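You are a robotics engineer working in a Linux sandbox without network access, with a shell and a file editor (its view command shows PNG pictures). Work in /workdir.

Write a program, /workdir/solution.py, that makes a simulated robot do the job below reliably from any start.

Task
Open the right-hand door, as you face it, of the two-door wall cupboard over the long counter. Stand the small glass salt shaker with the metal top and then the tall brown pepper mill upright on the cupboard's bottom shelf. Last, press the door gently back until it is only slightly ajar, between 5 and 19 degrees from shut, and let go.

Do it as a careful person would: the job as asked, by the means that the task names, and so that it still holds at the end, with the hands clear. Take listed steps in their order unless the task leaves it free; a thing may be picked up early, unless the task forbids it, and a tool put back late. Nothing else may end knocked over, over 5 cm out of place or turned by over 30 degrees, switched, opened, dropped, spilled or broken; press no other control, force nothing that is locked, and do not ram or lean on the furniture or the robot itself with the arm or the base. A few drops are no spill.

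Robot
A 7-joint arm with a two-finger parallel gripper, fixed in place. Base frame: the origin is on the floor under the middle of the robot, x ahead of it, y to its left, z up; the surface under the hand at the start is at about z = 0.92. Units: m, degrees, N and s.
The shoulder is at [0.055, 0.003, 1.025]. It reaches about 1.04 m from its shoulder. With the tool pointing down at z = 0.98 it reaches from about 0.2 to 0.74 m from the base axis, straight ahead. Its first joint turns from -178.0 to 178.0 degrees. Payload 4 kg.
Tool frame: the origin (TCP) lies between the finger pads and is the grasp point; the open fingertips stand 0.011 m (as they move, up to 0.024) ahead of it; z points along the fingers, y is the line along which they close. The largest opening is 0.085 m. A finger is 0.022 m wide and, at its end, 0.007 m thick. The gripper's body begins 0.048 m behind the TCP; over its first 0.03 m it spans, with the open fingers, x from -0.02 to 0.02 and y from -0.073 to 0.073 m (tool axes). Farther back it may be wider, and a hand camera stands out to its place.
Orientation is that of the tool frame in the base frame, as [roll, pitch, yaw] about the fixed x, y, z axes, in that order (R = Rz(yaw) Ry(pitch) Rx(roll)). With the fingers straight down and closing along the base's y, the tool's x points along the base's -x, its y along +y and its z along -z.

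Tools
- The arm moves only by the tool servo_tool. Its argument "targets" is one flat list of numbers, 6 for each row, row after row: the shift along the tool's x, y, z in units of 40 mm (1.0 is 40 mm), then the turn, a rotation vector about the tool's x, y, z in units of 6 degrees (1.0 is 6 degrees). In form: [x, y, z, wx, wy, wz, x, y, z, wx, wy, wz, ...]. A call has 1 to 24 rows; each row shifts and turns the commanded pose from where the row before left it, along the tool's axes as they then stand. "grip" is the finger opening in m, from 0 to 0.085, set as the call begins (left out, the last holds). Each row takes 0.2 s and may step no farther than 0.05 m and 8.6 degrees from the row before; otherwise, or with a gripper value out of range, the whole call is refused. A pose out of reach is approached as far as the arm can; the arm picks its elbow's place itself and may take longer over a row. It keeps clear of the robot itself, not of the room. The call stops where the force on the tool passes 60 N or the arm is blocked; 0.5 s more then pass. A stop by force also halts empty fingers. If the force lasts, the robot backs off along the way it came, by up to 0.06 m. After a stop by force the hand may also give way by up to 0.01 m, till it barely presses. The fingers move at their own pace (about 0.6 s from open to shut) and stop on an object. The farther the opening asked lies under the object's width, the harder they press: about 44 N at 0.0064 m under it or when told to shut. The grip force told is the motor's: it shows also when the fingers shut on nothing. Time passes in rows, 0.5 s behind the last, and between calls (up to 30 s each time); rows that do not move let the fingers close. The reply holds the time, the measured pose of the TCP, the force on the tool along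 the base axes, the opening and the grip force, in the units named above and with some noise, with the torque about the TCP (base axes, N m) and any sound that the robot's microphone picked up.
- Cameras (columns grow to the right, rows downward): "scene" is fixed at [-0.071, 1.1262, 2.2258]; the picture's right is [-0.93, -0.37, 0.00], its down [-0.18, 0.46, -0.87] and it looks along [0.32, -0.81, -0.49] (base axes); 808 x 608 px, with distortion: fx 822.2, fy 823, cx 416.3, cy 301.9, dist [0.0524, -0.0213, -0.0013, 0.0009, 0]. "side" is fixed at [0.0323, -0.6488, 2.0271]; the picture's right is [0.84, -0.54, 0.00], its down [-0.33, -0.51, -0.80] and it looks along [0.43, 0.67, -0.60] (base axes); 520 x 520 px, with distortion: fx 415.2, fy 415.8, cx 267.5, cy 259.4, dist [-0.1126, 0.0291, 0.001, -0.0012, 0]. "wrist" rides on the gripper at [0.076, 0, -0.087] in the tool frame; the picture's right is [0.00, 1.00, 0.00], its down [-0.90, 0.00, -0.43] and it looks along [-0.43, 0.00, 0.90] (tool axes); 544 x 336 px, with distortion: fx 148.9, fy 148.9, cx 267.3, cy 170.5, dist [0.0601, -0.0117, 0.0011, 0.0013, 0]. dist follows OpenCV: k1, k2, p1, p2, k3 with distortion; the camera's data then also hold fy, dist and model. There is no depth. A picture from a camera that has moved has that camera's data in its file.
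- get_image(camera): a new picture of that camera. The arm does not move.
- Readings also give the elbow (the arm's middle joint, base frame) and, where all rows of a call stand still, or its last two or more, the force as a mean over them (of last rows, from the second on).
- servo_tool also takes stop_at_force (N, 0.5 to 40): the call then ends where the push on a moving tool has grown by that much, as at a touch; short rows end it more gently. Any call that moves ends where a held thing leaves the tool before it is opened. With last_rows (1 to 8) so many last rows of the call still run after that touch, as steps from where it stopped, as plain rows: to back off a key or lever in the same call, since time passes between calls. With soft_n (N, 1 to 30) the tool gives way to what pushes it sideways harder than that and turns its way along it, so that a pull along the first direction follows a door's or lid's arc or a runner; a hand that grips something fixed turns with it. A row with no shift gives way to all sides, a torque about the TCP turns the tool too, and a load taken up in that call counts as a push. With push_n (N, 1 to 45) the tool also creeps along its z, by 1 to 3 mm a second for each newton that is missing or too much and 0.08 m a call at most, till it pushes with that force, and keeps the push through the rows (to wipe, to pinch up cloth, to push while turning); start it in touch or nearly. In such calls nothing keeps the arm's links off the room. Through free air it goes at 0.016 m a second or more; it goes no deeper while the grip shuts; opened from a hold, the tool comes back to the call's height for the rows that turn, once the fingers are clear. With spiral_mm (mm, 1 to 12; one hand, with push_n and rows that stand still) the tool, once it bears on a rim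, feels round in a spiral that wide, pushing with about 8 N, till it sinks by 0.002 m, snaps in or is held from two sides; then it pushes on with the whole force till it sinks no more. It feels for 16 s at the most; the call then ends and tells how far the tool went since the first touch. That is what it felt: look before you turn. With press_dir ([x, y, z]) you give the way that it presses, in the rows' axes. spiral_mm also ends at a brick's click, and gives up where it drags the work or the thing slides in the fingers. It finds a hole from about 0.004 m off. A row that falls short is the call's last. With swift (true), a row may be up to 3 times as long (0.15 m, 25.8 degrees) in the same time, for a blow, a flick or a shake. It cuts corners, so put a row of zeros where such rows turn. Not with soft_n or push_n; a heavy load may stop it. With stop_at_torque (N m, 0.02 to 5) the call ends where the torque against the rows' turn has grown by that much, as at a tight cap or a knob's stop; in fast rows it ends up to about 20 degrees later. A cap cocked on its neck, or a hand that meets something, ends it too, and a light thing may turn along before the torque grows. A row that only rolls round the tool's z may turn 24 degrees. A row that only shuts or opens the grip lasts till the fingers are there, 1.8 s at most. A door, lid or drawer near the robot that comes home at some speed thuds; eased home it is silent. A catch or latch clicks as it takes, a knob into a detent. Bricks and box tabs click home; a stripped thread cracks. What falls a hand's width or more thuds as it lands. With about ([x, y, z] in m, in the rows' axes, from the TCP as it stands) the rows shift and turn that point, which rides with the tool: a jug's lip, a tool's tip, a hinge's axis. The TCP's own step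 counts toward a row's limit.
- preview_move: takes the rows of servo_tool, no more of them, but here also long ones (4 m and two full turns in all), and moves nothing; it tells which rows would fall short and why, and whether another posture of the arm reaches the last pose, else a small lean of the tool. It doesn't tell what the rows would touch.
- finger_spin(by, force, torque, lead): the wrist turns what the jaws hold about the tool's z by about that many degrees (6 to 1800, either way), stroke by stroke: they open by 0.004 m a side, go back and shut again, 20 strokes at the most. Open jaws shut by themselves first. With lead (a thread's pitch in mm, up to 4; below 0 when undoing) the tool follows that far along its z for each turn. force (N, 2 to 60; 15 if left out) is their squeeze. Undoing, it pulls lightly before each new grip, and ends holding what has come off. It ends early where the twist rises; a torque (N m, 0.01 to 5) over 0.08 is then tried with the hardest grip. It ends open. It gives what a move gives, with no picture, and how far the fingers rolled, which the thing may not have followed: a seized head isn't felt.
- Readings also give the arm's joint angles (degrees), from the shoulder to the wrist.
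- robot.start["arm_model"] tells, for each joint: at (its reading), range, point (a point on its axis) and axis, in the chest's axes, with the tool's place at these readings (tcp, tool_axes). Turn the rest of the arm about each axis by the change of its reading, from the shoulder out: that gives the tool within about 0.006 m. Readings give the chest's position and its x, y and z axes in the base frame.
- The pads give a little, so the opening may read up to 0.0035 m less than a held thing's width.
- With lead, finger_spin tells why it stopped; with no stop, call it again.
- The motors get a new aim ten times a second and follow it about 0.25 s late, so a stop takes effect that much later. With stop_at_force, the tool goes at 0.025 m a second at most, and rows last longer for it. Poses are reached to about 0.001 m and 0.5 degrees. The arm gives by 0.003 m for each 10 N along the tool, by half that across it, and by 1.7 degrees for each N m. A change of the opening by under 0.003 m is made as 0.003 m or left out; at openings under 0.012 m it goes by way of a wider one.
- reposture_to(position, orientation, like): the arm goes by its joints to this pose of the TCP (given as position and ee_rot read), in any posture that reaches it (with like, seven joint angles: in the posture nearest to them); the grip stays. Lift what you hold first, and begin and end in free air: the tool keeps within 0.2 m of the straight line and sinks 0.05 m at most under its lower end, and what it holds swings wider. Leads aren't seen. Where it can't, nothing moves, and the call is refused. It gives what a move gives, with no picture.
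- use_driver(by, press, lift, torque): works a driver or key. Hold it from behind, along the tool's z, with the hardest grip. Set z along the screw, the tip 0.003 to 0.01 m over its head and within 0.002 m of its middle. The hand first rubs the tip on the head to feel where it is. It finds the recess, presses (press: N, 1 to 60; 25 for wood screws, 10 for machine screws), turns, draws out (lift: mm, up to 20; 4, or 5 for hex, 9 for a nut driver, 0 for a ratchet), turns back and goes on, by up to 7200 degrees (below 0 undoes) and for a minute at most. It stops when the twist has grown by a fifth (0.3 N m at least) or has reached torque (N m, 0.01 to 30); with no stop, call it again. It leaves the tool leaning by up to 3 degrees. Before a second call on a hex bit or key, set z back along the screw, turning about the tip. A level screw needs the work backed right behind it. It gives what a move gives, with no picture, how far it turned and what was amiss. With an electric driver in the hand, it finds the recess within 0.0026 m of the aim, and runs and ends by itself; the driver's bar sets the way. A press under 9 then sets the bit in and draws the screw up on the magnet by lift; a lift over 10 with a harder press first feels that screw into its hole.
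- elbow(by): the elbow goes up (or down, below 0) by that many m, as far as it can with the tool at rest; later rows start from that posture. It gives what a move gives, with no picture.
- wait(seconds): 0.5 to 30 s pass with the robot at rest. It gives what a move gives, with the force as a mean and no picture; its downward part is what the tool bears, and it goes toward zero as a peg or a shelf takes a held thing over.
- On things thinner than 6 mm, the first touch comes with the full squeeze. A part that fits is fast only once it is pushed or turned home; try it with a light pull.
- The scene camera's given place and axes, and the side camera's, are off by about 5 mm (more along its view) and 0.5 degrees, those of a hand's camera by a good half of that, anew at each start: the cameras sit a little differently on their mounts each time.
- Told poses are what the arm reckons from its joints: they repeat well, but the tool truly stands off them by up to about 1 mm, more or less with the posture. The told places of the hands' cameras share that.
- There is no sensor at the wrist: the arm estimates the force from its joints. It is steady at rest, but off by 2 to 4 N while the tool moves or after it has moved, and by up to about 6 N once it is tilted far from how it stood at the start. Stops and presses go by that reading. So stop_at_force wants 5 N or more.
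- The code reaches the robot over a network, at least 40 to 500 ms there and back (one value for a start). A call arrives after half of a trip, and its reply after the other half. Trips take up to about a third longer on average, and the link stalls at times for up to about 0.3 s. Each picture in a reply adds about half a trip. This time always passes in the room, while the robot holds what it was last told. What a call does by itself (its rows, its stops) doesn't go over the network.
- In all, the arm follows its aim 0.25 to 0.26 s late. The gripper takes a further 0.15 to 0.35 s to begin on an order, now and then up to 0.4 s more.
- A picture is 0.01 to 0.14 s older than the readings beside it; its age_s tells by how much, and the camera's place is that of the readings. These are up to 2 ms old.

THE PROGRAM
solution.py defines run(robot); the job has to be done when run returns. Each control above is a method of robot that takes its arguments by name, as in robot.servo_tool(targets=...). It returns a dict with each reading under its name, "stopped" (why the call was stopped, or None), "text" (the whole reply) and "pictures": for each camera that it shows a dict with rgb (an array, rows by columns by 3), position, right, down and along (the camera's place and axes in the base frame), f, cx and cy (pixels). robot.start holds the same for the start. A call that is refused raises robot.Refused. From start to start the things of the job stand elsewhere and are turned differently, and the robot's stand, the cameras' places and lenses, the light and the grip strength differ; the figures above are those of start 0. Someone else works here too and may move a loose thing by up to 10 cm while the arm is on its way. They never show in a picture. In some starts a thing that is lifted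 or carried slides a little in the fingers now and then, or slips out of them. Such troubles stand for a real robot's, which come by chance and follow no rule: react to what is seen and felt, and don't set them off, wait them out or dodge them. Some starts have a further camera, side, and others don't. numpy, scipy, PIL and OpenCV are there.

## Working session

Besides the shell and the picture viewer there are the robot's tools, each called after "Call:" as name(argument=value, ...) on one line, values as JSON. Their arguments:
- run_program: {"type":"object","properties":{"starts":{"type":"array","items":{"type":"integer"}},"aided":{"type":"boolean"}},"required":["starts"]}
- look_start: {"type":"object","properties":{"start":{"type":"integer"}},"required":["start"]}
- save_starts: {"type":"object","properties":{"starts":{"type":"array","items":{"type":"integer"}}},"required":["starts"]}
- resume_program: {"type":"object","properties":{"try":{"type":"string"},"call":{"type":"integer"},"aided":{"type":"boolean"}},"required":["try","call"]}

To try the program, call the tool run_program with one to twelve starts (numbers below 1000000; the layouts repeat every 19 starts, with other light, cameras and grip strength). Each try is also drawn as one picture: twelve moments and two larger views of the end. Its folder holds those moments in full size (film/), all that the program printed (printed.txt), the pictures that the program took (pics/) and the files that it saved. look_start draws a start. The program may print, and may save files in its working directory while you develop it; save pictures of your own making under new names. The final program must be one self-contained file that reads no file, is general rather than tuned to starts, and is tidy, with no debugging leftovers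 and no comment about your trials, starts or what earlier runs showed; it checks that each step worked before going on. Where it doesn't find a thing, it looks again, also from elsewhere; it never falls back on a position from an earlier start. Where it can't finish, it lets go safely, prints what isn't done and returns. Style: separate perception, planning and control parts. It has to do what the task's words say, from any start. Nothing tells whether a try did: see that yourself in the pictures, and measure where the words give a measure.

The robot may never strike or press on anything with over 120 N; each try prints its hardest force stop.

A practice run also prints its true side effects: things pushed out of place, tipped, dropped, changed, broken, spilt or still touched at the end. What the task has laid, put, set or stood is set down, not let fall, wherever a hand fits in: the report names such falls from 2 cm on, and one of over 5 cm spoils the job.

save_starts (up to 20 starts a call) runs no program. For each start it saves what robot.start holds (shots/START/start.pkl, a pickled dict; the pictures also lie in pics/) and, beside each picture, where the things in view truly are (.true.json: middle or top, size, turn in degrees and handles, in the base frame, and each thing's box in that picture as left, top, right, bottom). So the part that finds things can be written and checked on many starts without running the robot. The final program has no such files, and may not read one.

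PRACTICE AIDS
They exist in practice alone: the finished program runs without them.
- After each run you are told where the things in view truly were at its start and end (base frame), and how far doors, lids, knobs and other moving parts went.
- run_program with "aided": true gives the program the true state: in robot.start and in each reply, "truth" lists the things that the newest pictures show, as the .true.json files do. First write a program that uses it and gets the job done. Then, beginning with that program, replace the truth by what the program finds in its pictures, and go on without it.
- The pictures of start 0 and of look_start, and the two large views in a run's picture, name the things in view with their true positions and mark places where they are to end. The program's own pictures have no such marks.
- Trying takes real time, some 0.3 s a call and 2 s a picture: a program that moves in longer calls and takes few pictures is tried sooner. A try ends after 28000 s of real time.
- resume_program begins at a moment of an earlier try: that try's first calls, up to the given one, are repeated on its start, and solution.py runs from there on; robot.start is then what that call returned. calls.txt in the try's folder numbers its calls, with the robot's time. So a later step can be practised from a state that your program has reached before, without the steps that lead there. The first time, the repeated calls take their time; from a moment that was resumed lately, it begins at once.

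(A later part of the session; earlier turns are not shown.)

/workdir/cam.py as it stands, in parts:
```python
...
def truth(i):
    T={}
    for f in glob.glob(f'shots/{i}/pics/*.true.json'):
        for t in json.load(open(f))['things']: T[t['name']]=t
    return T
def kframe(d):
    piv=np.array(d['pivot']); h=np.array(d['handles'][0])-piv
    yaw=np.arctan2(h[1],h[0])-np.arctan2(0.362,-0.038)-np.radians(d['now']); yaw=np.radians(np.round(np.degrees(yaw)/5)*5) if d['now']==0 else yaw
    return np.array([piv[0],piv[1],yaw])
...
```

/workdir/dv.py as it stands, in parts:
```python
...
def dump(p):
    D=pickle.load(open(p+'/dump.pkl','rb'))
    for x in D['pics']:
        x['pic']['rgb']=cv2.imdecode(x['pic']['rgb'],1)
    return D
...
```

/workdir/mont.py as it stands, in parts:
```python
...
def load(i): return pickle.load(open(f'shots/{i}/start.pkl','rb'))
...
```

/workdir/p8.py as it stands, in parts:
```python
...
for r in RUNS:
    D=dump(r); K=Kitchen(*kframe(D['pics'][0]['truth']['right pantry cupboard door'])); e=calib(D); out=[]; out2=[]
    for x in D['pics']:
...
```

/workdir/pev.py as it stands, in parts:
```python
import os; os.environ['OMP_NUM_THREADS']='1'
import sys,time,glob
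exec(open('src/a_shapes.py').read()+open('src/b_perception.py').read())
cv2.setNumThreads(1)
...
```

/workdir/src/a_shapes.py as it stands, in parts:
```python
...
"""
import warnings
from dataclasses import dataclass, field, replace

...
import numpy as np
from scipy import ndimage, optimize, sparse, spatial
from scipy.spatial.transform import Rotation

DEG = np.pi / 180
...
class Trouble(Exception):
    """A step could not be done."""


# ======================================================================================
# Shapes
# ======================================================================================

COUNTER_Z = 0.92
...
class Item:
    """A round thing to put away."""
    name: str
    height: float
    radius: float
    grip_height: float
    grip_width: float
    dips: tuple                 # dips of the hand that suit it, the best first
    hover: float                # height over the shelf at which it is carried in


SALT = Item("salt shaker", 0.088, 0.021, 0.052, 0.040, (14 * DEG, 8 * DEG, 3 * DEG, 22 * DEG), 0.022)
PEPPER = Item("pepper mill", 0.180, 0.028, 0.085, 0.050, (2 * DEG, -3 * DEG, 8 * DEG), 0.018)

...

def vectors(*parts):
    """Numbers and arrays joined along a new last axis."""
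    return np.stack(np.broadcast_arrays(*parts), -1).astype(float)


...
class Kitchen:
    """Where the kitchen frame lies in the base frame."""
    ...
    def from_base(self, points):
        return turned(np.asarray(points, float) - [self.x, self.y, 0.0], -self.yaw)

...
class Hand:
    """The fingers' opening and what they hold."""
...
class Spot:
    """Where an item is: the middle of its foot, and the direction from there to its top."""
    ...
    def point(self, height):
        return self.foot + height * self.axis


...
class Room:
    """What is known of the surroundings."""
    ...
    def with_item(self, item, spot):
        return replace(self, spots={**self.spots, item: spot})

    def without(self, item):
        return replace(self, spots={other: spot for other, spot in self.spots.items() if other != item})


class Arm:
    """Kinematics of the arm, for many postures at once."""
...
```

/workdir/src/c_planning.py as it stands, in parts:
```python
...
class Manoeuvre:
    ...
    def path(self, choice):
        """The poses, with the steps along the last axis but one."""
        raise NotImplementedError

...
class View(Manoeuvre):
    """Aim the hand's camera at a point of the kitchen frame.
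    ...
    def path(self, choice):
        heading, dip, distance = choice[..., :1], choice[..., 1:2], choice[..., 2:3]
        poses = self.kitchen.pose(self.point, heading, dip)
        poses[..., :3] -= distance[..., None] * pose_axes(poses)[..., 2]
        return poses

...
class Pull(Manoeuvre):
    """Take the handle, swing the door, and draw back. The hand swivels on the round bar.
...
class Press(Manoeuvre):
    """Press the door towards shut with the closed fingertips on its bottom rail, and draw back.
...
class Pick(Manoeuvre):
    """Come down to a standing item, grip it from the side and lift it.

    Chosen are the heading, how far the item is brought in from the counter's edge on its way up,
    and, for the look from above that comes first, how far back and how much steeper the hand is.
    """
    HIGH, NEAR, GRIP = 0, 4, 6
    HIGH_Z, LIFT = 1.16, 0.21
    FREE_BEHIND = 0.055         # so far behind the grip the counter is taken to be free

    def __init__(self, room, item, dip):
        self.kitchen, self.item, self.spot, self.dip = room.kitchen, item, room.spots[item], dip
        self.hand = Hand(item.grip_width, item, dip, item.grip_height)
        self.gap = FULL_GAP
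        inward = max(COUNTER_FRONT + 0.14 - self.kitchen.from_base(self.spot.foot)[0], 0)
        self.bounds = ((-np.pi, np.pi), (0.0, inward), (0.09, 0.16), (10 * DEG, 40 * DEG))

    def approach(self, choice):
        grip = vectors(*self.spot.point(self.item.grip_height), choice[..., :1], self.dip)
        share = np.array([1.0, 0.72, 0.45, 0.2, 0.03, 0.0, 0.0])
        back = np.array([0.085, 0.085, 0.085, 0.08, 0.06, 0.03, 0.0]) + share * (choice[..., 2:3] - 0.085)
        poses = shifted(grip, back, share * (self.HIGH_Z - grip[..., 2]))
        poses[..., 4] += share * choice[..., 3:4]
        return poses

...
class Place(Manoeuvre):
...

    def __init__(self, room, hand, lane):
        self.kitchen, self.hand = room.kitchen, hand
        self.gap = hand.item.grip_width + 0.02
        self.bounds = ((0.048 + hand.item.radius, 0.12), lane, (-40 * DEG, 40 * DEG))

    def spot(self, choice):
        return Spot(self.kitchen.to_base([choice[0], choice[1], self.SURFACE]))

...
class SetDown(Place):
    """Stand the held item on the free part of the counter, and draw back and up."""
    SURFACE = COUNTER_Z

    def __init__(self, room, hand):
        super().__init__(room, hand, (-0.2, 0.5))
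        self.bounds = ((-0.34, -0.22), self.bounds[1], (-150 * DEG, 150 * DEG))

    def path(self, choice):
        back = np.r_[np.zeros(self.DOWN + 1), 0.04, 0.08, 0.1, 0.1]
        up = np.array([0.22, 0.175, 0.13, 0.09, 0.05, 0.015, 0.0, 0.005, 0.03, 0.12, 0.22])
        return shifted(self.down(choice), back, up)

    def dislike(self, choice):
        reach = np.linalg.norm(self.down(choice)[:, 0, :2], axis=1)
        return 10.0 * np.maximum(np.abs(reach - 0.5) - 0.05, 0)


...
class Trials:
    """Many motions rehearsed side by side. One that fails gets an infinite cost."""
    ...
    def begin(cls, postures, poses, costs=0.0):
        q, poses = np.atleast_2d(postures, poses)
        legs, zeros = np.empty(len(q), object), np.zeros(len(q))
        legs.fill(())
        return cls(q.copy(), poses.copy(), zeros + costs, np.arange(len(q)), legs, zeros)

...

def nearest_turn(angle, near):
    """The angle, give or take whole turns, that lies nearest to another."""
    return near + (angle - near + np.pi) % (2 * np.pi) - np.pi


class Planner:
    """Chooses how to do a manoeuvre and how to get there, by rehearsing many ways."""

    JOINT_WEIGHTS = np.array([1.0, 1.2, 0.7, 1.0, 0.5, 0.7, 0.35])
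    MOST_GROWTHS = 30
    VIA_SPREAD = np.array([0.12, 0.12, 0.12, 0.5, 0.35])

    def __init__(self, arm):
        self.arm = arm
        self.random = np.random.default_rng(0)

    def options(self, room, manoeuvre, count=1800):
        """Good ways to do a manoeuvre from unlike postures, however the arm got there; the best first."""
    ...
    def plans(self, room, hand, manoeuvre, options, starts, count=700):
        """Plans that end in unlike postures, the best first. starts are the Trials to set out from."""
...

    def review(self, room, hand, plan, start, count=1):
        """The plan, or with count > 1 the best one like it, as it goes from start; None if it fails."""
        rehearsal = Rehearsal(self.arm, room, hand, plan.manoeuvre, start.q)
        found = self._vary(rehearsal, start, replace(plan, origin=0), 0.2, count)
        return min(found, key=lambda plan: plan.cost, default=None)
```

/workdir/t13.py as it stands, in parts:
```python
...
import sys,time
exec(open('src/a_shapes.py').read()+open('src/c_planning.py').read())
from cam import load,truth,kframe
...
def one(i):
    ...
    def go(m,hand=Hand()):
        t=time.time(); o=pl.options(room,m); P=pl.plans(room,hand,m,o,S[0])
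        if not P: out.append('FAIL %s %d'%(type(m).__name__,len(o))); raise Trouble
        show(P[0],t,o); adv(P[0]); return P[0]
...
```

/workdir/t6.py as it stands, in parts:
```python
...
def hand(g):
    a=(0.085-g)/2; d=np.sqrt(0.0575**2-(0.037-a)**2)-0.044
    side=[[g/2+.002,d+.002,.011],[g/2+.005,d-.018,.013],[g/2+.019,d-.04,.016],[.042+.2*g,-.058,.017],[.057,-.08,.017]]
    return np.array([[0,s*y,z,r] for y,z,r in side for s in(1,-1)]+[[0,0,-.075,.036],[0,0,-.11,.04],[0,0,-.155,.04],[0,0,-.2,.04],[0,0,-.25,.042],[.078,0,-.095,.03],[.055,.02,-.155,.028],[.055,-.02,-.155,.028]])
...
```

```bash
cd /workdir && time python t13.py 0 5 && cat dv.py mont.py cam.py && ls runs | tail -20 && ls runs/007_start43 && head -c 2500 runs/007_start43/printed.txt
```

```text
0 View 2.9/0.0 L3E0 2s | Pull 1.1/0.9 L1E0 2s | 91 | Pick 4.6/1.8 L3E0 5s | Plac 4.0/1.9 L2E0 1s | d8 | Pick 1.5/0.2 L1E1 4s | Plac 3.3/1.6 L1E0 1s | d-3 | Pres 1.7/0.3 L2E0 2s
5 View 4.5/0.0 L3E1 3s | Pull 1.0/0.3 L1E1 1s | 100 | FAIL 0
import pickle,sys,numpy as np,cv2
from mont import mont,save
def dump(p):
    D=pickle.load(open(p+'/dump.pkl','rb'))
    for x in D['pics']:
        x['pic']['rgb']=cv2.imdecode(x['pic']['rgb'],1)
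    return D
if __name__=='__main__':
    D=dump(sys.argv[1]); W=[x for x in D['pics'] if x['cam']=='wrist']
    print(len(W),[x['tag'] for x in W])
    for k in range(0,len(W),9):
        save('v/w%d.png'%(k//9),mont([x['pic']['rgb'] for x in W[k:k+9]],3,None,[x['tag'] for x in W[k:k+9]]))
import pickle, sys, numpy as np, cv2
def load(i): return pickle.load(open(f'shots/{i}/start.pkl','rb'))
def mont(ims,cols,w=None,labels=None):
    out=[]
    for k,im in enumerate(ims):
        if w: im=cv2.resize(im,(w,int(im.shape[0]*w/im.shape[1])),interpolation=cv2.INTER_AREA if w<im.shape[1] else cv2.INTER_CUBIC)
        im=im.copy()
        if labels: cv2.putText(im,str(labels[k]),(5,22),0,0.7,(255,255,0),2)
        out.append(im)
    H=max(i.shape[0] for i in out);W=max(i.shape[1] for i in out)
    rows=(len(out)+cols-1)//cols
    M=np.zeros((H*rows,W*cols,3),np.uint8)
    for k,im in enumerate(out): M[k//cols*H:k//cols*H+im.shape[0],k%cols*W:k%cols*W+im.shape[1]]=im
    return M
def save(n,im): cv2.imwrite(n,im[...,::-1])
if __name__=='__main__':
    ids=[0,1,2,4,5,6,7,8,9,10,11,12,13,14,15,16,17,18,19]
    save('v/sceneA.png',mont([load(i)['pictures']['scene']['rgb'] for i in ids[:9]],3,600,ids[:9]))
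    save('v/sceneB.png',mont([load(i)['pictures']['scene']['rgb'] for i in ids[9:18]],3,600,ids[9:18]))
    save('v/wrist.png',mont([load(i)['pictures']['wrist']['rgb'] for i in ids[:18]],4,450,ids))
import numpy as np, cv2, json, glob, pickle
from mont import load, mont, save
def proj(c,X):
    X=np.asarray(X,float); d=X-c['position']; z=d@c['along']; x=d@c['right']/z; y=d@c['down']/z
    k1,k2,p1,p2,k3=c['dist']; r2=x*x+y*y; g=1+k1*r2+k2*r2**2+k3*r2**3
    u=c['f']*(x*g+2*p1*x*y+p2*(r2+2*x*x))+c['cx']; v=c['fy']*(y*g+p1*(r2+2*y*y)+2*p2*x*y)+c['cy']
    bad=(z<0.01)|(r2>((c['rgb'].shape[1]**2+c['rgb'].shape[0]**2)/4/c['f']**2*1.25))
    return np.where(bad[...,None],np.nan,np.stack([u,v],-1))
def ray(c,uv):
    K=np.array([[c['f'],0,c['cx']],[0,c['fy'],c['cy']],[0,0,1]])
    n=cv2.undistortPointsIter(np.array(uv,float).reshape(-1,1,2),K,np.array(c['dist'],float),None,None,(3,50,1e-9))[:,0]
    d=n[:,:1]*c['right']+n[:,1:]*c['down']+c['along']; d/=np.linalg.norm(d,axis=1)[:,None]
    return d if np.ndim(uv)>1 else d[0]
def tri(obs):
    A=np.zeros((3,3));b=np.zeros(3)
    for c,uv in obs:
        d=ray(c,uv); M=np.eye(3)-np.outer(d,d); A+=M; b+=M@c['position']
    X=np.linalg.solve(A,b); return X,[np.linalg.norm(proj(c,X)-uv) for c,uv in obs]
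def truth(i):
    T={}
    for f in glob.glob(f'shots/{i}/pics/*.true.json'):
        for t in json.load(open(f))['things']: T[t['name']]=t
    return T
def kframe(d):
    piv=np.array(d['pivot']); h=np.array(d['handles'][0])-piv
    yaw=np.arctan2(h[1],h[0])-np.arctan2(0.362,-0.038)-np.radians(d['now']); yaw=np.radians(np.round(np.degrees(yaw)/5)*5) if d['now']==0 else yaw
    return np.array([piv[0],piv[1],yaw])
def k2b(K,X):
    X=np.asarray(X,float);c,s=np.cos(K[2]),np.sin(K[2])
    return np.stack([K[0]+c*X[...,0]-s*X[...,1],K[1]+s*X[...,0]+c*X[...,1],X[...,2]],-1)
def b2k(K,X):
    X=np.asarray(X,float);c,s=np.cos(K[2]),np.sin(K[2]);x=X[...,0]-K[0];y=X[...,1]-K[1]
    return np.stack([c*x+s*y,-s*x+c*y,X[...,2]],-1)
def warp(c,X):
    uv=np.nan_to_num(proj(c,X),nan=-10).astype(np.float32)
    return cv2.remap(c['rgb'],uv[...,0],uv[...,1],cv2.INTER_CUBIC)
def line(im,c,a,b,col=(0,255,0),s=1):
    uv=proj(c,np.linspace(a,b,20)); uv=uv[np.isfinite(uv[:,0])]
    if len(uv)>1: cv2.polylines(im,[((uv*s+(s-1)/2)*16).astype(np.int32)],False,col,1,cv2.LINE_AA,4)
def box(im,c,lo,hi,f=lambda x:x,col=(0,255,0),s=1):
    import itertools
    V=np.array(list(itertools.product(*zip(lo,hi))))
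    for i in range(8):
        for j in range(i):
            if (V[i]!=V[j]).sum()==1: line(im,c,f(V[i]),f(V[j]),col,s)
def grid(im,xs,ys,step=0.1,col=(255,255,0)):
    im=im.copy()
    for v in np.arange(np.ceil(min(xs)/step),np.floor(max(xs)/step)+1)*step:
        i=int(np.argmin(abs(xs-v))); im[:12,i]=col; im[::10,i]=col; cv2.putText(im,'%.2f'%v,(i+2,22),0,0.38,col,1)
    for v in np.arange(np.ceil(min(ys)/step),np.floor(max(ys)/step)+1)*step:
        i=int(np.argmin(abs(ys-v))); im[i,:12]=col; im[i,::10]=col; cv2.putText(im,'%.2f'%v,(2,i-2),0,0.38,col,1)
    return im
002_start13
003_start0
004_start0
006_start0
007_start39
007_start40
007_start42
007_start43
007_start44
007_start45
007_start46
007_start47
007_start48
007_start49
007_start50
007_start51
008_start0
008_start1
calls.txt
dump.pkl
film
film.png
pics
printed.txt
solution.py
go View 0.46153153902879257 [ 0.0031 -0.3378  0.3233] 2
  1 repos t5 [0.4695, 0.0332, 1.316] F [0.5, 0.2, 0.5] g 0.0851 0.0 [-85 -43 -40  87 -37  70 -84] dq 31 
go View 0.46153153902879257 [ 0.0031 -0.3378  0.3233] 2
  2 repos t7 [0.4121, 0.1335, 1.46] F [1.1, 0.8, -0.5] g 0.0851 0.0 [-53 -46 -38  86 -10  48 -82] dq 61 
go View 1.0824501363760977 [ 0.5193 -0.3163  0.34  ] 9
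  3 repos t11 [0.3558, 0.3817, 1.4789] F [1.4, 0.2, -1.5] g 0.0851 0.1 [-41 -49 -54  84  -7  32 -81] dq 0 
  4 repos t14 [-0.0073, 0.468, 1.7151] F [1.7, -0.1, -2.4] g 0.0851 0.1 [-26 -56 -43  60   1  23 -58] dq 0 
  5 repos t16 [-0.0108, 0.4347, 1.7301] F [1.1, 1.2, -1.4] g 0.0851 0.0 [-25 -56 -39  60   1  25 -59] dq 1 
  6 repos t18 [0.0332, 0.0493, 1.7469] F [0.4, 1.2, 0.3] g 0.0851 0.0 [-17 -54  -8  62  10  50 -81] dq 2 
  7 repos t19 [0.0645, -0.0115, 1.7293] F [1.4, 0.3, -0.5] g 0.0851 0.1 [-15 -54  -4  68  13  47 -76] dq 2 
  8 repos t21 [0.1666, -0.2346, 1.5821] F [2.0, 0.2, 0.0] g 0.0851 0.1 [-10 -51  18  90  11  37 -47] dq 1 
  9 repos t23 [0.253, -0.1979, 1.5644] F [0.5, 0.4, -0.5] g 0.0851 0.1 [ -9 -48  14 100  17  23 -44] dq 1 
  10 repos t26 [0.337, 0.2419, 1.4934] F [0.4, -1.2, -0.9] g 0.0851 0.1 [ -1 -40 -21 118  39 -14 -55] dq 5 
cupboard door 0.0 [([0.252, 0.12, 0.964], 0), ([0.226, 0.015, 1.01], 0)]
go Pull 0.7021407305045537 [ 1.7453  0.253  -0.8129 -0.3602] 5
  12 repos t29 [0.353, 0.2569, 1.4769] F [1.0, 1.2, -0.8] g 0.0851 0.1 [  1 -37 -22 117  40 -10 -55] dq 4 
  13 repos t30 [0.3805, 0.2776, 1.4494] F [0.4, -0.2, -1.4] g 0.0851 0.0 [  2 -32 -26 114  42  -3 -53] dq 12 
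  14 repos t32 [0.3987, 0.2858, 1.4372] F [0.2, -0.4, -1.6] g 0.0851 0.0 [  1 -29 -30 111  55   2 -65] dq 6 
  15 repos t35 [0.4541, 0.3317, 1.5501] F [0.4, 0.0, -2.7] g 0.0851 0.0 [  10   -5  -49   94  115   48 -110] dq 1 
handle_far door 0.0 [([0.252, 0.12, 0.964], 0), ([0.226, 0.015, 1.01], 0)]
  17 servo t37 [0.5173, 0.3475, 1.5492] F [0.9, -0.3, -1.2] g 0.0499 0.1 [  12    4  -49   88  121   50 -109]  
handle_near door 0.0 [([0.252, 0.12, 0.964], 0), ([0.226, 0.015, 1.01], 0)]
  19 servo t39 [0.5795, 0.3636, 1.55] F [0.8, -0.8, -0.9] g 0.0499 0.1 [  14   13  -48   80  126   49 -107]  
  20 servo t41 [0.5797, 0.3631, 1.5493] F [-0.2, -1.3, -1.3] g 0.0112 33.0 [  14   13  -48   80  126   50 -107]   mean force:[0.37, -1.08, -1.11]
  21 servo t45 [0.4302, 0.313, 1.5494] F [2.2, -2.9, -1.7] g 0.0115 32.3 [   7  -16  -36  101  126   26 -132]  
  22 servo t48 [0.3166, 0.2053, 1.5493] F [5.2, -2.3, -1
real	0m20.900s
user	0m20.731s
sys	0m0.164s
```

```bash
cd /workdir && python - <<'E'
import pickle,glob
seen=set()
for f in sorted(glob.glob('runs/007*/dump.pkl')):
    D=pickle.load(open(f,'rb'))
    for n,kw,o in D['log']:
        s=o.get('stopped')
        key=(n,str(s)[:30],tuple(sorted(o.keys())))
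        if key not in seen:
            seen.add(key); print(f,n,{k:v for k,v in kw.items() if k!='targets'}); print('   ',repr(s)); print('   ',o['text'][:900].replace('\n',' | ')); print('   ',[k for k in o])
E
cat exp1.py | head -60
```

```text
runs/007_start39/dump.pkl reposture_to {'position': [0.47934034663578495, -0.10780477216692395, 1.1287167665130324], 'orientation': [-175.74078713250543, -1.954555619593656, -171.423402899471], 'like': [3.92678311623265, 16.80545073096237, 22.132863849286263, 72.33829249649374, -1.574075551475224, 91.91958258031019, -154.06970790969115]}
    None
    t: 3.2 | position: [0.4795, -0.1071, 1.1289] | ee_rot: [-175.6, -2.1, -171.5] | force: [0.2, -0.2, -1.2] | wrist_torque: [0.08, 0.05, -0.01] | finger_gap: 0.0852 | finger_force: 0.0 | joint angles: [5.5, 17.0, 24.2, 72.3, -2.0, 92.1, -153.7] | elbow: [0.1859, 0.0059, 1.426] | chest position: [-0.0, -0.0001, 1.0247] | chest axes: [[1.0, 0.0, 0.0], [0.0, 1.0, 0.0], [0.0, 0.0, 1.0]]
    ['stopped', 'text', 't', 'position', 'ee_rot', 'force', 'wrist_torque', 'finger_gap', 'finger_force', 'joint angles', 'elbow', 'chest position', 'chest axes', 'truth']
runs/007_start39/dump.pkl get_image {'camera': 'wrist'}
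    None
    taken
    ['stopped', 'text', 'taken', 'truth']
runs/007_start39/dump.pkl servo_tool {'grip': 0.05}
    None
    t: 18.6 | position: [0.6155, 0.2575, 1.5501] | ee_rot: [-0.5, -74.7, -173.7] | force: [-4.4, 0.2, 0.3] | wrist_torque: [0.03, 0.08, -0.09] | finger_gap: 0.05 | finger_force: 0.0 | joint angles: [29.8, 4.7, -12.7, 81.1, 110.6, 37.6, -103.2] | elbow: [0.091, 0.011, 1.444] | joints allow a turn about the tool's z of: [70.0, -270.0] | chest position: [-0.0, -0.0001, 1.0247] | chest axes: [[1.0, 0.0, 0.0], [0.0, 1.0, 0.0], [0.0, 0.0, 1.0]]
    ['stopped', 'text', 't', 'position', 'ee_rot', 'force', 'wrist_torque', 'finger_gap', 'finger_force', 'joint angles', 'elbow', "joints allow a turn about the tool's z of", 'chest position', 'chest axes', 'truth']
runs/007_start39/dump.pkl servo_tool {'grip': 0.0}
    None
    t: 23.3 | position: [0.6811, 0.2633, 1.5499] | ee_rot: [-0.2, -74.6, -174.0] | force: [-3.3, -2.0, 1.9] | mean force: [-3.53, -1.1, 1.61] | wrist_torque: [-0.16, 0.54, -0.1] | finger_gap: 0.0112 | finger_force: 35.8 | joint angles: [27.4, 12.3, -11.0, 72.1, 112.0, 32.9, -103.6] | elbow: [0.1409, 0.0361, 1.436] | joints allow a turn about the tool's z of: [70.0, -280.0] | chest position: [-0.0, -0.0002, 1.0247] | chest axes: [[1.0, 0.0, 0.0], [0.0, 1.0, 0.0001], [0.0, -0.0001, 1.0]]
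    ['stopped', 'text', 't', 'position', 'ee_rot', 'force', 'mean force', 'wrist_torque', 'finger_gap', 'finger_force', 'joint angles', 'elbow', "joints allow a turn about the tool's z of", 'chest position', 'chest axes', 'truth']
runs/007_start39/dump.pkl reposture_to {'position': [0.47763668980767554, 0.30880345435596923, 1.2037313547255097], 'orientation': [-175.7409622308043, -63.391701032101565, 78.87790132840952], 'like': [1.9783932700762983, 12.244559510952124, -3.555988400031306, 95.12280727317244, 113.73825067480145, -71.84675873994767, -81.3539081157435]}
    'the held thing left the tool; the commanded pose is now the measured one'
    t: 78.5 | position: [0.4329, 0.1388, 1.0925] | ee_rot: [-176.3, -75.1, 82.2] | force: [-2.3, 0.8, 0.7] | wrist_torque: [-0.16, -0.25, -0.27] | finger_gap: 0.0 | finger_force: 28.7 | joint angles: [-31.6, 25.4, -9.5, 113.0, 116.7, -88.3, -41.5] | elbow: [0.21, -0.099, 1.405] | chest position: [-0.0, -0.0001, 1.0247] | chest axes: [[1.0, 0.0, 0.0], [0.0, 1.0, 0.0001], [0.0, -0.0001, 1.0]] | heard: thud | stopped: the held thing left the tool; the commanded pose is now the measured one
    ['stopped', 'text', 't', 'position', 'ee_rot', 'force', 'wrist_torque', 'finger_gap', 'finger_force', 'joint angles', 'elbow', 'chest position', 'chest axes', 'heard', 'truth']
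runs/007_start40/dump.pkl wait {'seconds': 0.5}
    None
    t: 107.6 | position: [0.7865, 0.2188, 1.5404] | ee_rot: [179.7, -82.0, 15.0] | force: [-0.3, 1.1, -0.3] | mean force: [-0.27, 1.06, -0.26] | wrist_torque: [-0.2, 0.12, -0.21] | finger_gap: 0.0364 | finger_force: 19.5 | joint angles: [20.9, 28.4, 10.3, 24.8, -5.0, 45.0, -0.9] | elbow: [0.2499, 0.0671, 1.394] | chest position: [-0.0002, -0.0001, 1.0248] | chest axes: [[1.0, 0.0, 0.0], [0.0, 1.0, 0.0], [0.0, 0.0, 1.0]]
    ['stopped', 'text', 't', 'position', 'ee_rot', 'force', 'mean force', 'wrist_torque', 'finger_gap', 'finger_force', 'joint angles', 'elbow', 'chest position', 'chest axes', 'truth']
runs/007_start40/dump.pkl servo_tool {'stop_at_force': 6}
    "stopped in row 12: the force on the tool changed by as much as was asked; the commanded pose now lies on the row's line, as far along as the tool got"
    t: 111.0 | position: [0.7852, 0.2187, 1.5339] | ee_rot: [179.9, -82.0, 14.9] | force: [2.5, 0.5, 2.3] | wrist_torque: [-0.04, 0.31, 0.21] | finger_gap: 0.0364 | finger_force: 19.6 | joint angles: [21.4, 27.0, 10.2, 28.6, -4.7, 42.6, -0.8] | elbow: [0.2411, 0.065, 1.399] | joints allow a turn about the tool's z of: [180.0, -180.0] | chest position: [-0.0002, -0.0001, 1.0248] | chest axes: [[1.0, 0.0, 0.0], [0.0, 1.0, 0.0], [0.0, 0.0, 1.0]] | stopped in row 12: the force on the tool changed by as much as was asked; the commanded pose now lies on the row's line, as far along as the tool got
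    ['stopped', 'text', 't', 'position', 'ee_rot', 'force', 'wrist_torque', 'finger_gap', 'finger_force', 'joint angles', 'elbow', "joints allow a turn about the tool's z of", 'chest position', 'chest axes', 'stopped in row 12', 'truth']
runs/007_start42/dump.pkl servo_tool {'stop_at_force': 6}
    "stopped in row 15: the force on the tool changed by as much as was asked; the commanded pose now lies on the row's line, as far along as the tool got"
    t: 97.2 | position: [0.7446, 0.1107, 1.5298] | ee_rot: [179.9, -76.3, 21.7] | force: [0.2, 0.1, 6.1] | wrist_torque: [-0.24, 0.95, 0.13] | finger_gap: 0.0375 | finger_force: 43.0 | joint angles: [4.8, 20.9, 11.4, 33.0, 145.5, -55.1, -155.9] | elbow: [0.211, 0.0071, 1.417] | joints allow a turn about the tool's z of: [20.0, -340.0] | chest position: [-0.0002, 0.0001, 1.0248] | chest axes: [[1.0, 0.0, 0.0], [0.0, 1.0, 0.0], [0.0, 0.0, 1.0]] | stopped in row 15: the force on the tool changed by as much as was asked; the commanded pose now lies on the row's line, as far along as the tool got
    ['stopped', 'text', 't', 'position', 'ee_rot', 'force', 'wrist_torque', 'finger_gap', 'finger_force', 'joint angles', 'elbow', "joints allow a turn about the tool's z of", 'chest position', 'chest axes', 'stopped in row 15', 'truth']
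runs/007_start42/dump.pkl servo_tool {'stop_at_force': 6}
    "stopped in row 13: the force on the tool changed by as much as was asked; the commanded pose now lies on the row's line, as far along as the tool got"
    t: 156.1 | position: [0.7685, -0.0006, 1.5635] | ee_rot: [174.2, -88.2, 10.4] | force: [0.6, -1.7, 4.8] | wrist_torque: [-0.13, 0.49, 0.45] | finger_gap: 0.0485 | finger_force: 41.1 | joint angles: [11.4, 17.2, 27.3, 46.2, -37.4, 33.4, 25.1] | elbow: [0.186, 0.0191, 1.426] | joints allow a turn about the tool's z of: [210.0, -190.0] | chest position: [-0.0002, 0.0001, 1.0248] | chest axes: [[1.0, 0.0, 0.0], [0.0, 1.0, 0.0], [0.0, 0.0, 1.0]] | stopped in row 13: the force on the tool changed by as much as was asked; the commanded pose now lies on the row's line, as far along as the tool got
    ['stopped', 'text', 't', 'position', 'ee_rot', 'force', 'wrist_torque', 'finger_gap', 'finger_force', 'joint angles', 'elbow', "joints allow a turn about the tool's z of", 'chest position', 'chest axes', 'stopped in row 13', 'truth']
runs/007_start43/dump.pkl reposture_to {'position': [0.18015355591710458, 0.2693383097208011, 1.1720802034102402], 'orientation': [166.56541332649354, -79.04814584015831, 5.979476991181483], 'like': [-13.876872701235971, -71.10290163463668, -64.76911025844672, 111.99185823057161, 5.548043059022099, 59.11021336995126, -63.08776201925111]}
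    'the held thing left the tool; the commanded pose is now the measured one'
    t: 119.9 | position: [0.2515, 0.1199, 1.0922] | ee_rot: [-179.6, -76.3, -33.4] | force: [1.1, -0.2, -0.4] | wrist_torque: [-0.37, 0.12, -0.09] | finger_gap: 0.0 | finger_force: 25.0 | joint angles: [-28.5, -72.0, -68.8, 129.1, 6.8, 53.7, -74.3] | elbow: [-0.298, 0.1828, 1.1489] | chest position: [-0.0001, 0.0001, 1.0249] | chest axes: [[1.0, 0.0, 0.0], [0.0, 1.0, 0.0], [0.0, 0.0, 1.0]] | stopped: the held thing left the tool; the commanded pose is now the measured one
    ['stopped', 'text', 't', 'position', 'ee_rot', 'force', 'wrist_torque', 'finger_gap', 'finger_force', 'joint angles', 'elbow', 'chest position', 'chest axes', 'truth']
runs/007_start44/dump.pkl servo_tool {'stop_at_force': 6}
    "stopped in row 18: the force on the tool changed by as much as was asked; the commanded pose now lies on the row's line, as far along as the tool got"
    t: 121.9 | position: [0.7986, 0.2084, 1.529] | ee_rot: [-179.6, -87.5, 6.2] | force: [-2.1, -0.3, -0.2] | wrist_torque: [0.0, -0.36, 0.37] | finger_gap: 0.0376 | finger_force: 22.8 | joint angles: [17.3, 26.3, -10.8, 37.7, -140.8, -33.7, 149.9] | elbow: [0.2379, 0.05, 1.4029] | joints allow a turn about the tool's z of: [340.0, -30.0] | chest position: [0.0001, 0.0001, 1.0248] | chest axes: [[1.0, 0.0, 0.0], [0.0, 1.0, 0.0], [0.0, 0.0, 1.0]] | stopped in row 18: the force on the tool changed by as much as was asked; the commanded pose now lies on the row's line, as far along as the tool got
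    ['stopped', 'text', 't', 'position', 'ee_rot', 'force', 'wrist_torque', 'finger_gap', 'finger_force', 'joint angles', 'elbow', "joints allow a turn about the tool's z of", 'chest position', 'chest axes', 'stopped in row 18', 'truth']
runs/007_start44/dump.pkl servo_tool {'stop_at_force': 6}
    "stopped in row 11: the force on the tool changed by as much as was asked; the commanded pose now lies on the row's line, as far along as the tool got"
    t: 204.1 | position: [0.8197, 0.0665, 1.564] | ee_rot: [5.8, -86.9, -175.1] | force: [-0.7, 0.9, -0.4] | wrist_torque: [-0.15, -0.41, 0.3] | finger_gap: 0.048 | finger_force: 22.4 | joint angles: [154.5, -31.8, 113.8, 40.6, 50.0, 28.3, -13.4] | elbow: [0.2619, -0.081, 1.3851] | joints allow a turn about the tool's z of: [200.0, -190.0] | chest position: [0.0001, 0.0001, 1.0248] | chest axes: [[1.0, 0.0, 0.0], [0.0, 1.0, 0.0], [0.0, 0.0, 1.0]] | stopped in row 11: the force on the tool changed by as much as was asked; the commanded pose now lies on the row's line, as far along as the tool got
    ['stopped', 'text', 't', 'position', 'ee_rot', 'force', 'wrist_torque', 'finger_gap', 'finger_force', 'joint angles', 'elbow', "joints allow a turn about the tool's z of", 'chest position', 'chest axes', 'stopped in row 11', 'truth']
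runs/007_start45/dump.pkl servo_tool {'stop_at_force': 6}
    "stopped in row 16: the force on the tool changed by as much as was asked; the commanded pose now lies on the row's line, as far along as the tool got"
    t: 107.7 | position: [0.7163, -0.0906, 1.5292] | ee_rot: [-179.3, -76.2, 8.0] | force: [1.8, 0.7, -0.1] | wrist_torque: [0.16, 0.11, 0.1] | finger_gap: 0.0375 | finger_force: 26.1 | joint angles: [131.2, -40.2, 59.6, 40.1, 75.7, 66.9, -6.0] | elbow: [0.2432, -0.1949, 1.35] | joints allow a turn about the tool's z of: [170.0, -180.0] | chest position: [0.0001, -0.0001, 1.025] | chest axes: [[1.0, 0.0, 0.0], [0.0, 1.0, 0.0], [0.0, 0.0, 1.0]] | stopped in row 16: the force on the tool changed by as much as was asked; the commanded pose now lies on the row's line, as far along as the tool got
    ['stopped', 'text', 't', 'position', 'ee_rot', 'force', 'wrist_torque', 'finger_gap', 'finger_force', 'joint angles', 'elbow', "joints allow a turn about the tool's z of", 'chest position', 'chest axes', 'stopped in row 16', 'truth']
runs/007_start46/dump.pkl servo_tool {'stop_at_force': 6}
    "stopped in row 10: the force on the tool changed by as much as was asked; the commanded pose now lies on the row's line, as far along as the tool got"
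    t: 93.8 | position: [0.7183, 0.1206, 1.535] | ee_rot: [-180.0, -75.9, 16.1] | force: [-2.7, -2.2, 0.3] | wrist_torque: [-0.32, 0.08, 0.01] | finger_gap: 0.0364 | finger_force: 35.2 | joint angles: [-22.2, 33.7, -101.8, 37.7, 76.8, 64.0, -17.0] | elbow: [0.2668, -0.0981, 1.3781] | joints allow a turn about the tool's z of: [160.0, -190.0] | chest position: [-0.0, 0.0001, 1.025] | chest axes: [[1.0, 0.0, 0.0], [0.0, 1.0, 0.0], [0.0, 0.0, 1.0]] | stopped in row 10: the force on the tool changed by as much as was asked; the commanded pose now lies on the row's line, as far along as the tool got
    ['stopped', 'text', 't', 'position', 'ee_rot', 'force', 'wrist_torque', 'finger_gap', 'finger_force', 'joint angles', 'elbow', "joints allow a turn about the tool's z of", 'chest position', 'chest axes', 'stopped in row 10', 'truth']
runs/007_start46/dump.pkl servo_tool {'stop_at_force': 6}
    "stopped in row 6: the force on the tool changed by as much as was asked; the commanded pose now lies on the row's line, as far along as the tool got"
    t: 144.2 | position: [0.7161, -0.0456, 1.5745] | ee_rot: [179.4, -88.3, 10.0] | force: [-4.3, -1.5, 1.2] | wrist_torque: [-0.46, 0.28, 0.04] | finger_gap: 0.0467 | finger_force: 30.2 | joint angles: [-53.6, 26.1, -84.2, 48.8, 34.4, 35.6, -2.1] | elbow: [0.1581, -0.1511, 1.406] | joints allow a turn about the tool's z of: [200.0, -190.0] | chest position: [-0.0, 0.0001, 1.025] | chest axes: [[1.0, 0.0, 0.0], [0.0, 1.0, 0.0], [0.0, 0.0, 1.0]] | stopped in row 6: the force on the tool changed by as much as was asked; the commanded pose now lies on the row's line, as far along as the tool got
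    ['stopped', 'text', 't', 'position', 'ee_rot', 'force', 'wrist_torque', 'finger_gap', 'finger_force', 'joint angles', 'elbow', "joints allow a turn about the tool's z of", 'chest position', 'chest axes', 'stopped in row 6', 'truth']
runs/007_start49/dump.pkl servo_tool {'stop_at_force': 6}
    "stopped in row 14: the force on the tool changed by as much as was asked; the commanded pose now lies on the row's line, as far along as the tool got"
    t: 105.0 | position: [0.7175, 0.1115, 1.5301] | ee_rot: [179.9, -76.0, 6.2] | force: [-1.4, -2.1, 4.3] | wrist_torque: [-0.35, 1.04, 0.85] | finger_gap: 0.0372 | finger_force: 38.5 | joint angles: [153.9, -26.9, 91.7, 43.7, 71.0, 60.9, -27.2] | elbow: [0.231, -0.071, 1.4029] | joints allow a turn about the tool's z of: [150.0, -200.0] | chest position: [0.0001, 0.0002, 1.0247] | chest axes: [[1.0, 0.0, 0.0], [0.0, 1.0, 0.0], [0.0, 0.0, 1.0]] | stopped in row 14: the force on the tool changed by as much as was asked; the commanded pose now lies on the row's line, as far along as the tool got
    ['stopped', 'text', 't', 'position', 'ee_rot', 'force', 'wrist_torque', 'finger_gap', 'finger_force', 'joint angles', 'elbow', "joints allow a turn about the tool's z of", 'chest position', 'chest axes', 'stopped in row 14', 'truth']
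runs/007_start49/dump.pkl servo_tool {'stop_at_force': 6}
    "stopped in row 8: the force on the tool changed by as much as was asked; the commanded pose now lies on the row's line, as far along as the tool got"
    t: 165.7 | position: [0.7183, -0.0497, 1.5681] | ee_rot: [-178.1, -88.1, 3.6] | force: [0.3, -0.4, 4.2] | wrist_torque: [-0.33, 1.25, 0.62] | finger_gap: 0.0476 | finger_force: 33.0 | joint angles: [118.9, -22.4, 95.1, 54.6, 33.5, 32.6, -6.4] | elbow: [0.1461, -0.1289, 1.416] | joints allow a turn about the tool's z of: [200.0, -190.0] | chest position: [0.0001, 0.0002, 1.0247] | chest axes: [[1.0, 0.0, 0.0], [0.0, 1.0, 0.0], [0.0, 0.0, 1.0]] | stopped in row 8: the force on the tool changed by as much as was asked; the commanded pose now lies on the row's line, as far along as the tool got
    ['stopped', 'text', 't', 'position', 'ee_rot', 'force', 'wrist_torque', 'finger_gap', 'finger_force', 'joint angles', 'elbow', "joints allow a turn about the tool's z of", 'chest position', 'chest axes', 'stopped in row 8', 'truth']

import pickle
np.set_printoptions(precision=3,suppress=True,linewidth=200)
def swivel(arm,q,by):
    tcp,tool,pts,axes=arm.forward(q[None]); goal=pts[0,3,2]+by
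    ahead=tool[0][:,2]; ac=tool[0][:,1]; yaw=np.arctan2(ac[0],-ac[1]); dip=np.arctan2(-ahead[2],ahead[0]*np.cos(yaw)+ahead[1]*np.sin(yaw)); pose=np.r_[tcp[0],yaw,dip]
    for _ in range(200):
        tcp,tool,pts,axes=arm.forward(q[None]); J=np.concatenate([np.cross(axes,tcp[:,None]-pts),axes],-1)[0]
        n=np.linalg.svd(J.T)[2][-1]; g=np.cross(axes[0,:3],pts[0,3]-pts[0,:3])[:,2]@n[:3]; e=goal-pts[0,3,2]
        if abs(e)<0.0005: break
        q=arm.solve((q+n*np.clip(e/g,-.03,.03))[None],pose[None],2)[0][0]
    return q
def run(robot):
    arm=Arm(robot.start); dr=Driver(robot,arm); out=open('log.txt','w'); log=[]
    pose=np.r_[robot.start['position'],np.pi,np.pi/2]
    if dr.posture[6]<0: pose[3]=np.pi
    else: pose[3]=-np.pi
    best=None
    for y in (np.pi,-np.pi):
        p=pose.copy(); p[3]=y; q=dr.posture[None]; sl=9
        for x in np.linspace(p,[0.4,-0.05,1.3,0,1.2],40): q=arm.solve(q,x[None],3)[0]; sl=min(sl,arm.slack(q)[0]+0.0) ; 
        if best is None or arm.slack(q)[0]>best[0]: best=(arm.slack(q)[0],y)
    pose[3]=best[1]
    for leg in [[0.4,-0.05,1.3,0,1.2],-0.05,0.04,[0.42,-0.2,1.35,-0.4,0.6],-0.1,[0.5,0.0,1.45,0.2,0.0],-0.08,0.15,[0.5,0.2,1.25,0.9,0.1],-0.05,[0.4,-0.3,1.2,-0.9,0.1],0.1,-0.2,0.1,[0.5,0,1.5,0,-0.4],[0.35,-0.3,1.5,0.8,-0.4],-0.1,[0.45,0,1.25,0.8,0.8]]:
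        q0=dr.posture; t0=dr.reading['t']; e0=dr.reading['elbow']
        if np.isscalar(leg):
            q=swivel(arm,q0,leg); r=robot.elbow(by=leg); dr.reading=r; dr.aim=dr.measured(); ok=r['text'][-200:] if len(log)==1 else r['stopped']; ease=0
        else:
            n=int(max(np.linalg.norm(np.array(leg[:3])-pose[:3])/0.04,np.linalg.norm(np.array(leg[3:])-pose[3:])/(7*DEG)))+1
            P=np.linspace(pose,leg,n+1)[1:]; q=q0[None]; ease=9
            for x in P: q,err,e=arm.solve(q,x[None],3); ease=min(ease,e[0])
            q=q[0]; ok=dr.follow(P,0.045); pose=np.array(leg)
        log.append((leg,q0,q,dr.posture))
        print(leg,'t%.1f'%(dr.reading['t']-t0),'pred',np.degrees(q).round().astype(int),'diff',np.degrees(dr.posture-q).round().astype(int),'dz %.3f'%(dr.reading['elbow'][2]-e0[2]),'ease %.3f'%ease,'err %.4f'%np.linalg.norm(dr.measured()[0]-pose[:3]),ok,file=out)
    print(robot.preview_move(targets=[0,0,1,0,0,0]),file=out)
    out.close()
```

```bash
cd /workdir && cp -r src src_bak1 && python - <<'E'
import re
p='src/a_shapes.py'; s=open(p).read()
s=s.replace('''import warnings
from dataclasses''','from dataclasses').replace("from scipy import ndimage, optimize, sparse, spatial\n","")
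s=s.replace('''    """A step could not be done."""
''','''    """A step could not be done."""


class Slipped(Trouble):
    """The held item has left the fingers."""
''')
s=s.replace('''    hover: float                # height over the shelf at which it is carried in
''','''    hover: float                # height over the shelf at which it is carried in
    lane: tuple                 # the stretch of the shelf, along y, on which it may stand
''')
s=s.replace('''(14 * DEG, 8 * DEG, 3 * DEG, 22 * DEG), 0.022)''','''(14 * DEG, 8 * DEG, 3 * DEG, 22 * DEG), 0.026, (0.215, 0.32))''')
s=s.replace('''(2 * DEG, -3 * DEG, 8 * DEG), 0.018)''','''(2 * DEG, -3 * DEG, 8 * DEG), 0.018, (0.09, 0.32))''')
s=s.replace('''def vectors(*parts):''','''def nearest_turn(angle, near):
    """The angle, give or take whole turns, that lies nearest to another."""
    return near + (angle - near + np.pi) % (2 * np.pi) - np.pi


def vectors(*parts):''')
open(p,'w').write(s)

p='src/c_planning.py'; s=open(p).read()
s=s.replace('''def nearest_turn(angle, near):
    """The angle, give or take whole turns, that lies nearest to another."""
    return near + (angle - near + np.pi) % (2 * np.pi) - np.pi


''','')
s=s.replace("MOST_GROWTHS = 30","MOST_GROWTHS = 16")
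s=s.replace('''    def __init__(self, room, hand, lane):
        self.kitchen, self.hand = room.kitchen, hand
        self.gap = hand.item.grip_width + 0.02
        self.bounds = ((0.048 + hand.item.radius, 0.12), lane, (-40 * DEG, 40 * DEG))
''','''    def __init__(self, room, hand):
        self.kitchen, self.hand = room.kitchen, hand
        self.gap = hand.item.grip_width + 0.02
        self.bounds = ((0.048 + hand.item.radius, 0.12), hand.item.lane, (-40 * DEG, 40 * DEG))
''')
s=s.replace('''    SURFACE = COUNTER_Z

    def __init__(self, room, hand):
        super().__init__(room, hand, (-0.2, 0.5))
        self.bounds = ((-0.34, -0.22), self.bounds[1], (-150 * DEG, 150 * DEG))
''','''    SURFACE = COUNTER_Z

    def __init__(self, room, hand):
        super().__init__(room, hand)
        self.bounds = ((-0.34, -0.22), (-0.2, 0.5), (-np.pi, np.pi))
''')
s=s.replace('''    FREE_BEHIND = 0.055         # so far behind the grip the counter is taken to be free
''','''    FREE_BEHIND = 0.055         # so far behind the grip the counter is taken to be free
    STEEP_DIPS = (35 * DEG, 50 * DEG, 65 * DEG)
    STEEP_REACH = 0.036         # how far down from an item's top a steep hand can grip it
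''')
s=s.replace('''        self.hand = Hand(item.grip_width, item, dip, item.grip_height)
''','''        self.hand = Hand(item.grip_width, item, dip, item.grip_height if dip in item.dips else item.height - self.STEEP_REACH)
''')
s=s.replace("self.spot.point(self.item.grip_height)","self.spot.point(self.hand.drop)")
s=s.replace('''    def review(self, room, hand, plan, start, count=1):''','''    def handling(self, room, item, start):
        """Plans to pick an item, and to put it on the shelf or else where it can be gripped better."""
        pick, rest = Pick if room.spots[item].upright else PickLying, room.without(item)
        for dips, put in ((item.dips, Place), (Pick.STEEP_DIPS, SetDown)):
            ways = []
            for first in (pick(room, item, dip) for dip in dips):
                second = put(rest, first.hand)
                options = self.options(room, first)
                onward = options and self.options(rest, second)
                if onward:
                    ways.append((options[0].cost + onward[0].cost, first, options, second, onward))
            for _, first, options, second, onward in sorted(ways, key=lambda way: way[0]):
                picks = self.plans(room, Hand(), first, options, start)
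                ends = picks and Trials.begin(*zip(*[(plan.last, plan.path[-1], plan.cost) for plan in picks]))
                puts = picks and self.plans(rest, first.hand, second, onward, ends)
                if puts:
                    return picks[puts[0].origin], puts[0]
        raise Trouble(f"there is no way to take the {item.name} from where it is")

    def review(self, room, hand, plan, start, count=1):''')
open(p,'w').write(s)
E
cat > t16.py <<'E'
import os; os.environ['OMP_NUM_THREADS']='1'
import sys,time
exec(open('src/a_shapes.py').read()+open('src/c_planning.py').read())
from cam import load,truth,kframe
np.set_printoptions(precision=2,suppress=True,linewidth=220)
V=os.environ.get('V')
def one(i):
    st=load(i); T=truth(i); arm=Arm(st); pl=Planner(arm); K=Kitchen(*kframe(T['right pantry cupboard door']))
    room=Room(K,0.,{it:Spot(np.array(T[it.name]['centre'][:2]+[0.92])) for it in(SALT,PEPPER)})
    S=[Trials.begin(np.radians(st['joint angles']),np.r_[st['position'],np.pi,np.pi/2])]; out=[]
    def show(p,t): 
        out.append('%s %.1f L%dE%d %.0fs'%(type(p.manoeuvre).__name__[:5],p.cost,len(p.legs),np.isfinite(p.legs[:,5]).sum(),time.time()-t))
        if V: print(out[-1],p.choice,np.degrees(p.last).round()); print(p.legs)
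    def adv(p):
        e=p.path[-1].copy(); S[0]=Trials.begin(p.last,e)
    def go(m,hand=Hand()):
        t=time.time(); o=pl.options(room,m); P=pl.plans(room,hand,m,o,S[0])
        if not P: out.append('FAIL %s %d'%(type(m).__name__,len(o))); raise Trouble
        show(P[0],t); adv(P[0]); return P[0]
    try:
        go(View(room,(0,0.4,1.6),(-50*DEG,50*DEG),(-40*DEG,0.),(0.26,0.40)))
        p=go(Pull(room,(70*DEG,100*DEG))); room=replace(room,door=p.choice[0]); out.append('%.0f'%np.degrees(room.door))
        for it in (SALT,PEPPER):
            if os.environ.get('LIE'):
                h=np.random.uniform(-np.pi,np.pi); ax=np.array([np.cos(h),np.sin(h),0]); room=room.with_item(it,Spot(room.spots[it].foot+[0,0,it.radius]-ax*it.height/2,ax)); out.append('h%.0f'%np.degrees(h))
            for _ in range(3):
                t=time.time(); p,q=pl.handling(room,it,S[0]); q.cost-=p.cost; show(p,t); show(q,t); out.append('d%.0f'%np.degrees(p.manoeuvre.dip)); adv(q); room=room.with_item(it,q.manoeuvre.spot(q.choice))
                if not isinstance(q.manoeuvre,SetDown): break
        go(Press(room,12*DEG),Hand(0.))
    except Trouble as e: out.append('FAIL '+str(e)); out.append(str([(s.foot,K.from_base(s.foot)) for s in room.spots.values()]))
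    print(i,' | '.join(out),flush=True)
for a in sys.argv[1:]: one(int(a))
E
(python t16.py 5 14 16 > o1.txt 2>&1 &) ; LIE=1 timeout 550 python t16.py 0 1 2 4 5 6 > o2.txt 2>&1; cat o1.txt o2.txt
```

```text
5 View 4.4 L3E1 3s | Pull 1.1 L1E1 2s | 100 | FAIL there is no way to take the salt shaker from where it is | [(array([0.25, 0.12, 0.92]), array([-0.37,  0.12,  0.92])), (array([0.23, 0.01, 0.92]), array([-0.39,  0.01,  0.92]))]
14 View 3.3 L3E0 3s | Pull 1.8 L2E1 2s | 100 | Pick 5.7 L3E0 10s | Place 7.5 L2E1 10s | d22 | Pick 3.7 L6E2 5s | Place 3.3 L1E0 5s | d-3 | Press 2.1 L2E0 2s
16 View 2.9 L3E0 3s | Pull 0.7 L1E0 1s | 100 | Pick 3.6 L2E1 20s | SetDo 3.0 L1E0 20s | d50 | Pick 4.5 L3E1 8s | Place 4.6 L3E1 8s | d14 | Pick 2.2 L2E1 6s | Place 5.0 L2E1 6s | d-3 | Press 2.7 L4E0 4s
0 View 2.9 L3E0 2s | Pull 1.1 L1E0 2s | 91 | h-1 | PickL 5.3 L4E1 7s | Place 3.5 L1E0 7s | d3 | h44 | PickL 2.2 L2E0 5s | Place 4.1 L2E0 5s | d-3 | Press 2.3 L4E1 3s
1 View 2.5 L3E0 2s | Pull 0.7 L1E0 2s | 100 | h159 | FAIL there is no way to take the salt shaker from where it is | [(array([0.41, 0.06, 0.94]), array([-0.3 ,  0.16,  0.94])), (array([ 0.52, -0.07,  0.92]), array([-0.2 ,  0.03,  0.92]))]
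2 View 3.0 L3E0 2s | Pull 1.8 L2E1 2s | 100 | h-104 | PickL 5.1 L3E1 8s | Place 5.1 L2E0 8s | d3 | h-175 | FAIL there is no way to take the pepper mill from where it is | [(array([0.8 , 0.2 , 1.48]), array([0.08, 0.3 , 1.48])), (array([ 0.56, -0.15,  0.95]), array([-0.16, -0.05,  0.95]))]
4 View 3.1 L2E0 2s | Pull 0.7 L1E0 2s | 100 | h154 | PickL 5.6 L3E2 12s | Place 6.7 L2E0 12s | d3 | h-109 | PickL 4.1 L4E0 7s | Place 5.4 L1E0 7s | d-3 | Press 2.7 L2E1 4s
5 View 4.4 L3E1 3s | Pull 1.1 L1E1 2s | 100 | h-8 | PickL 7.5 L2E0 12s | Place 3.9 L1E0 12s | d3 | h-161 | FAIL there is no way to take the pepper mill from where it is | [(array([0.7 , 0.32, 1.48]), array([0.09, 0.32, 1.48])), (array([0.31, 0.04, 0.95]), array([-0.31,  0.04,  0.95]))]
6 View 2.7 L3E0 2s | Pull 0.8 L1E0 2s | 100 | h-177 | PickL 6.8 L4E1 9s | Place 6.7 L3E0 9s | d3 | h-55 | FAIL there is no way to take the pepper mill from where it is | [(array([0.79, 0.21, 1.48]), array([0.08, 0.31, 1.48])), (array([ 0.35, -0.01,  0.95]), array([-0.37,  0.09,  0.95]))]
```

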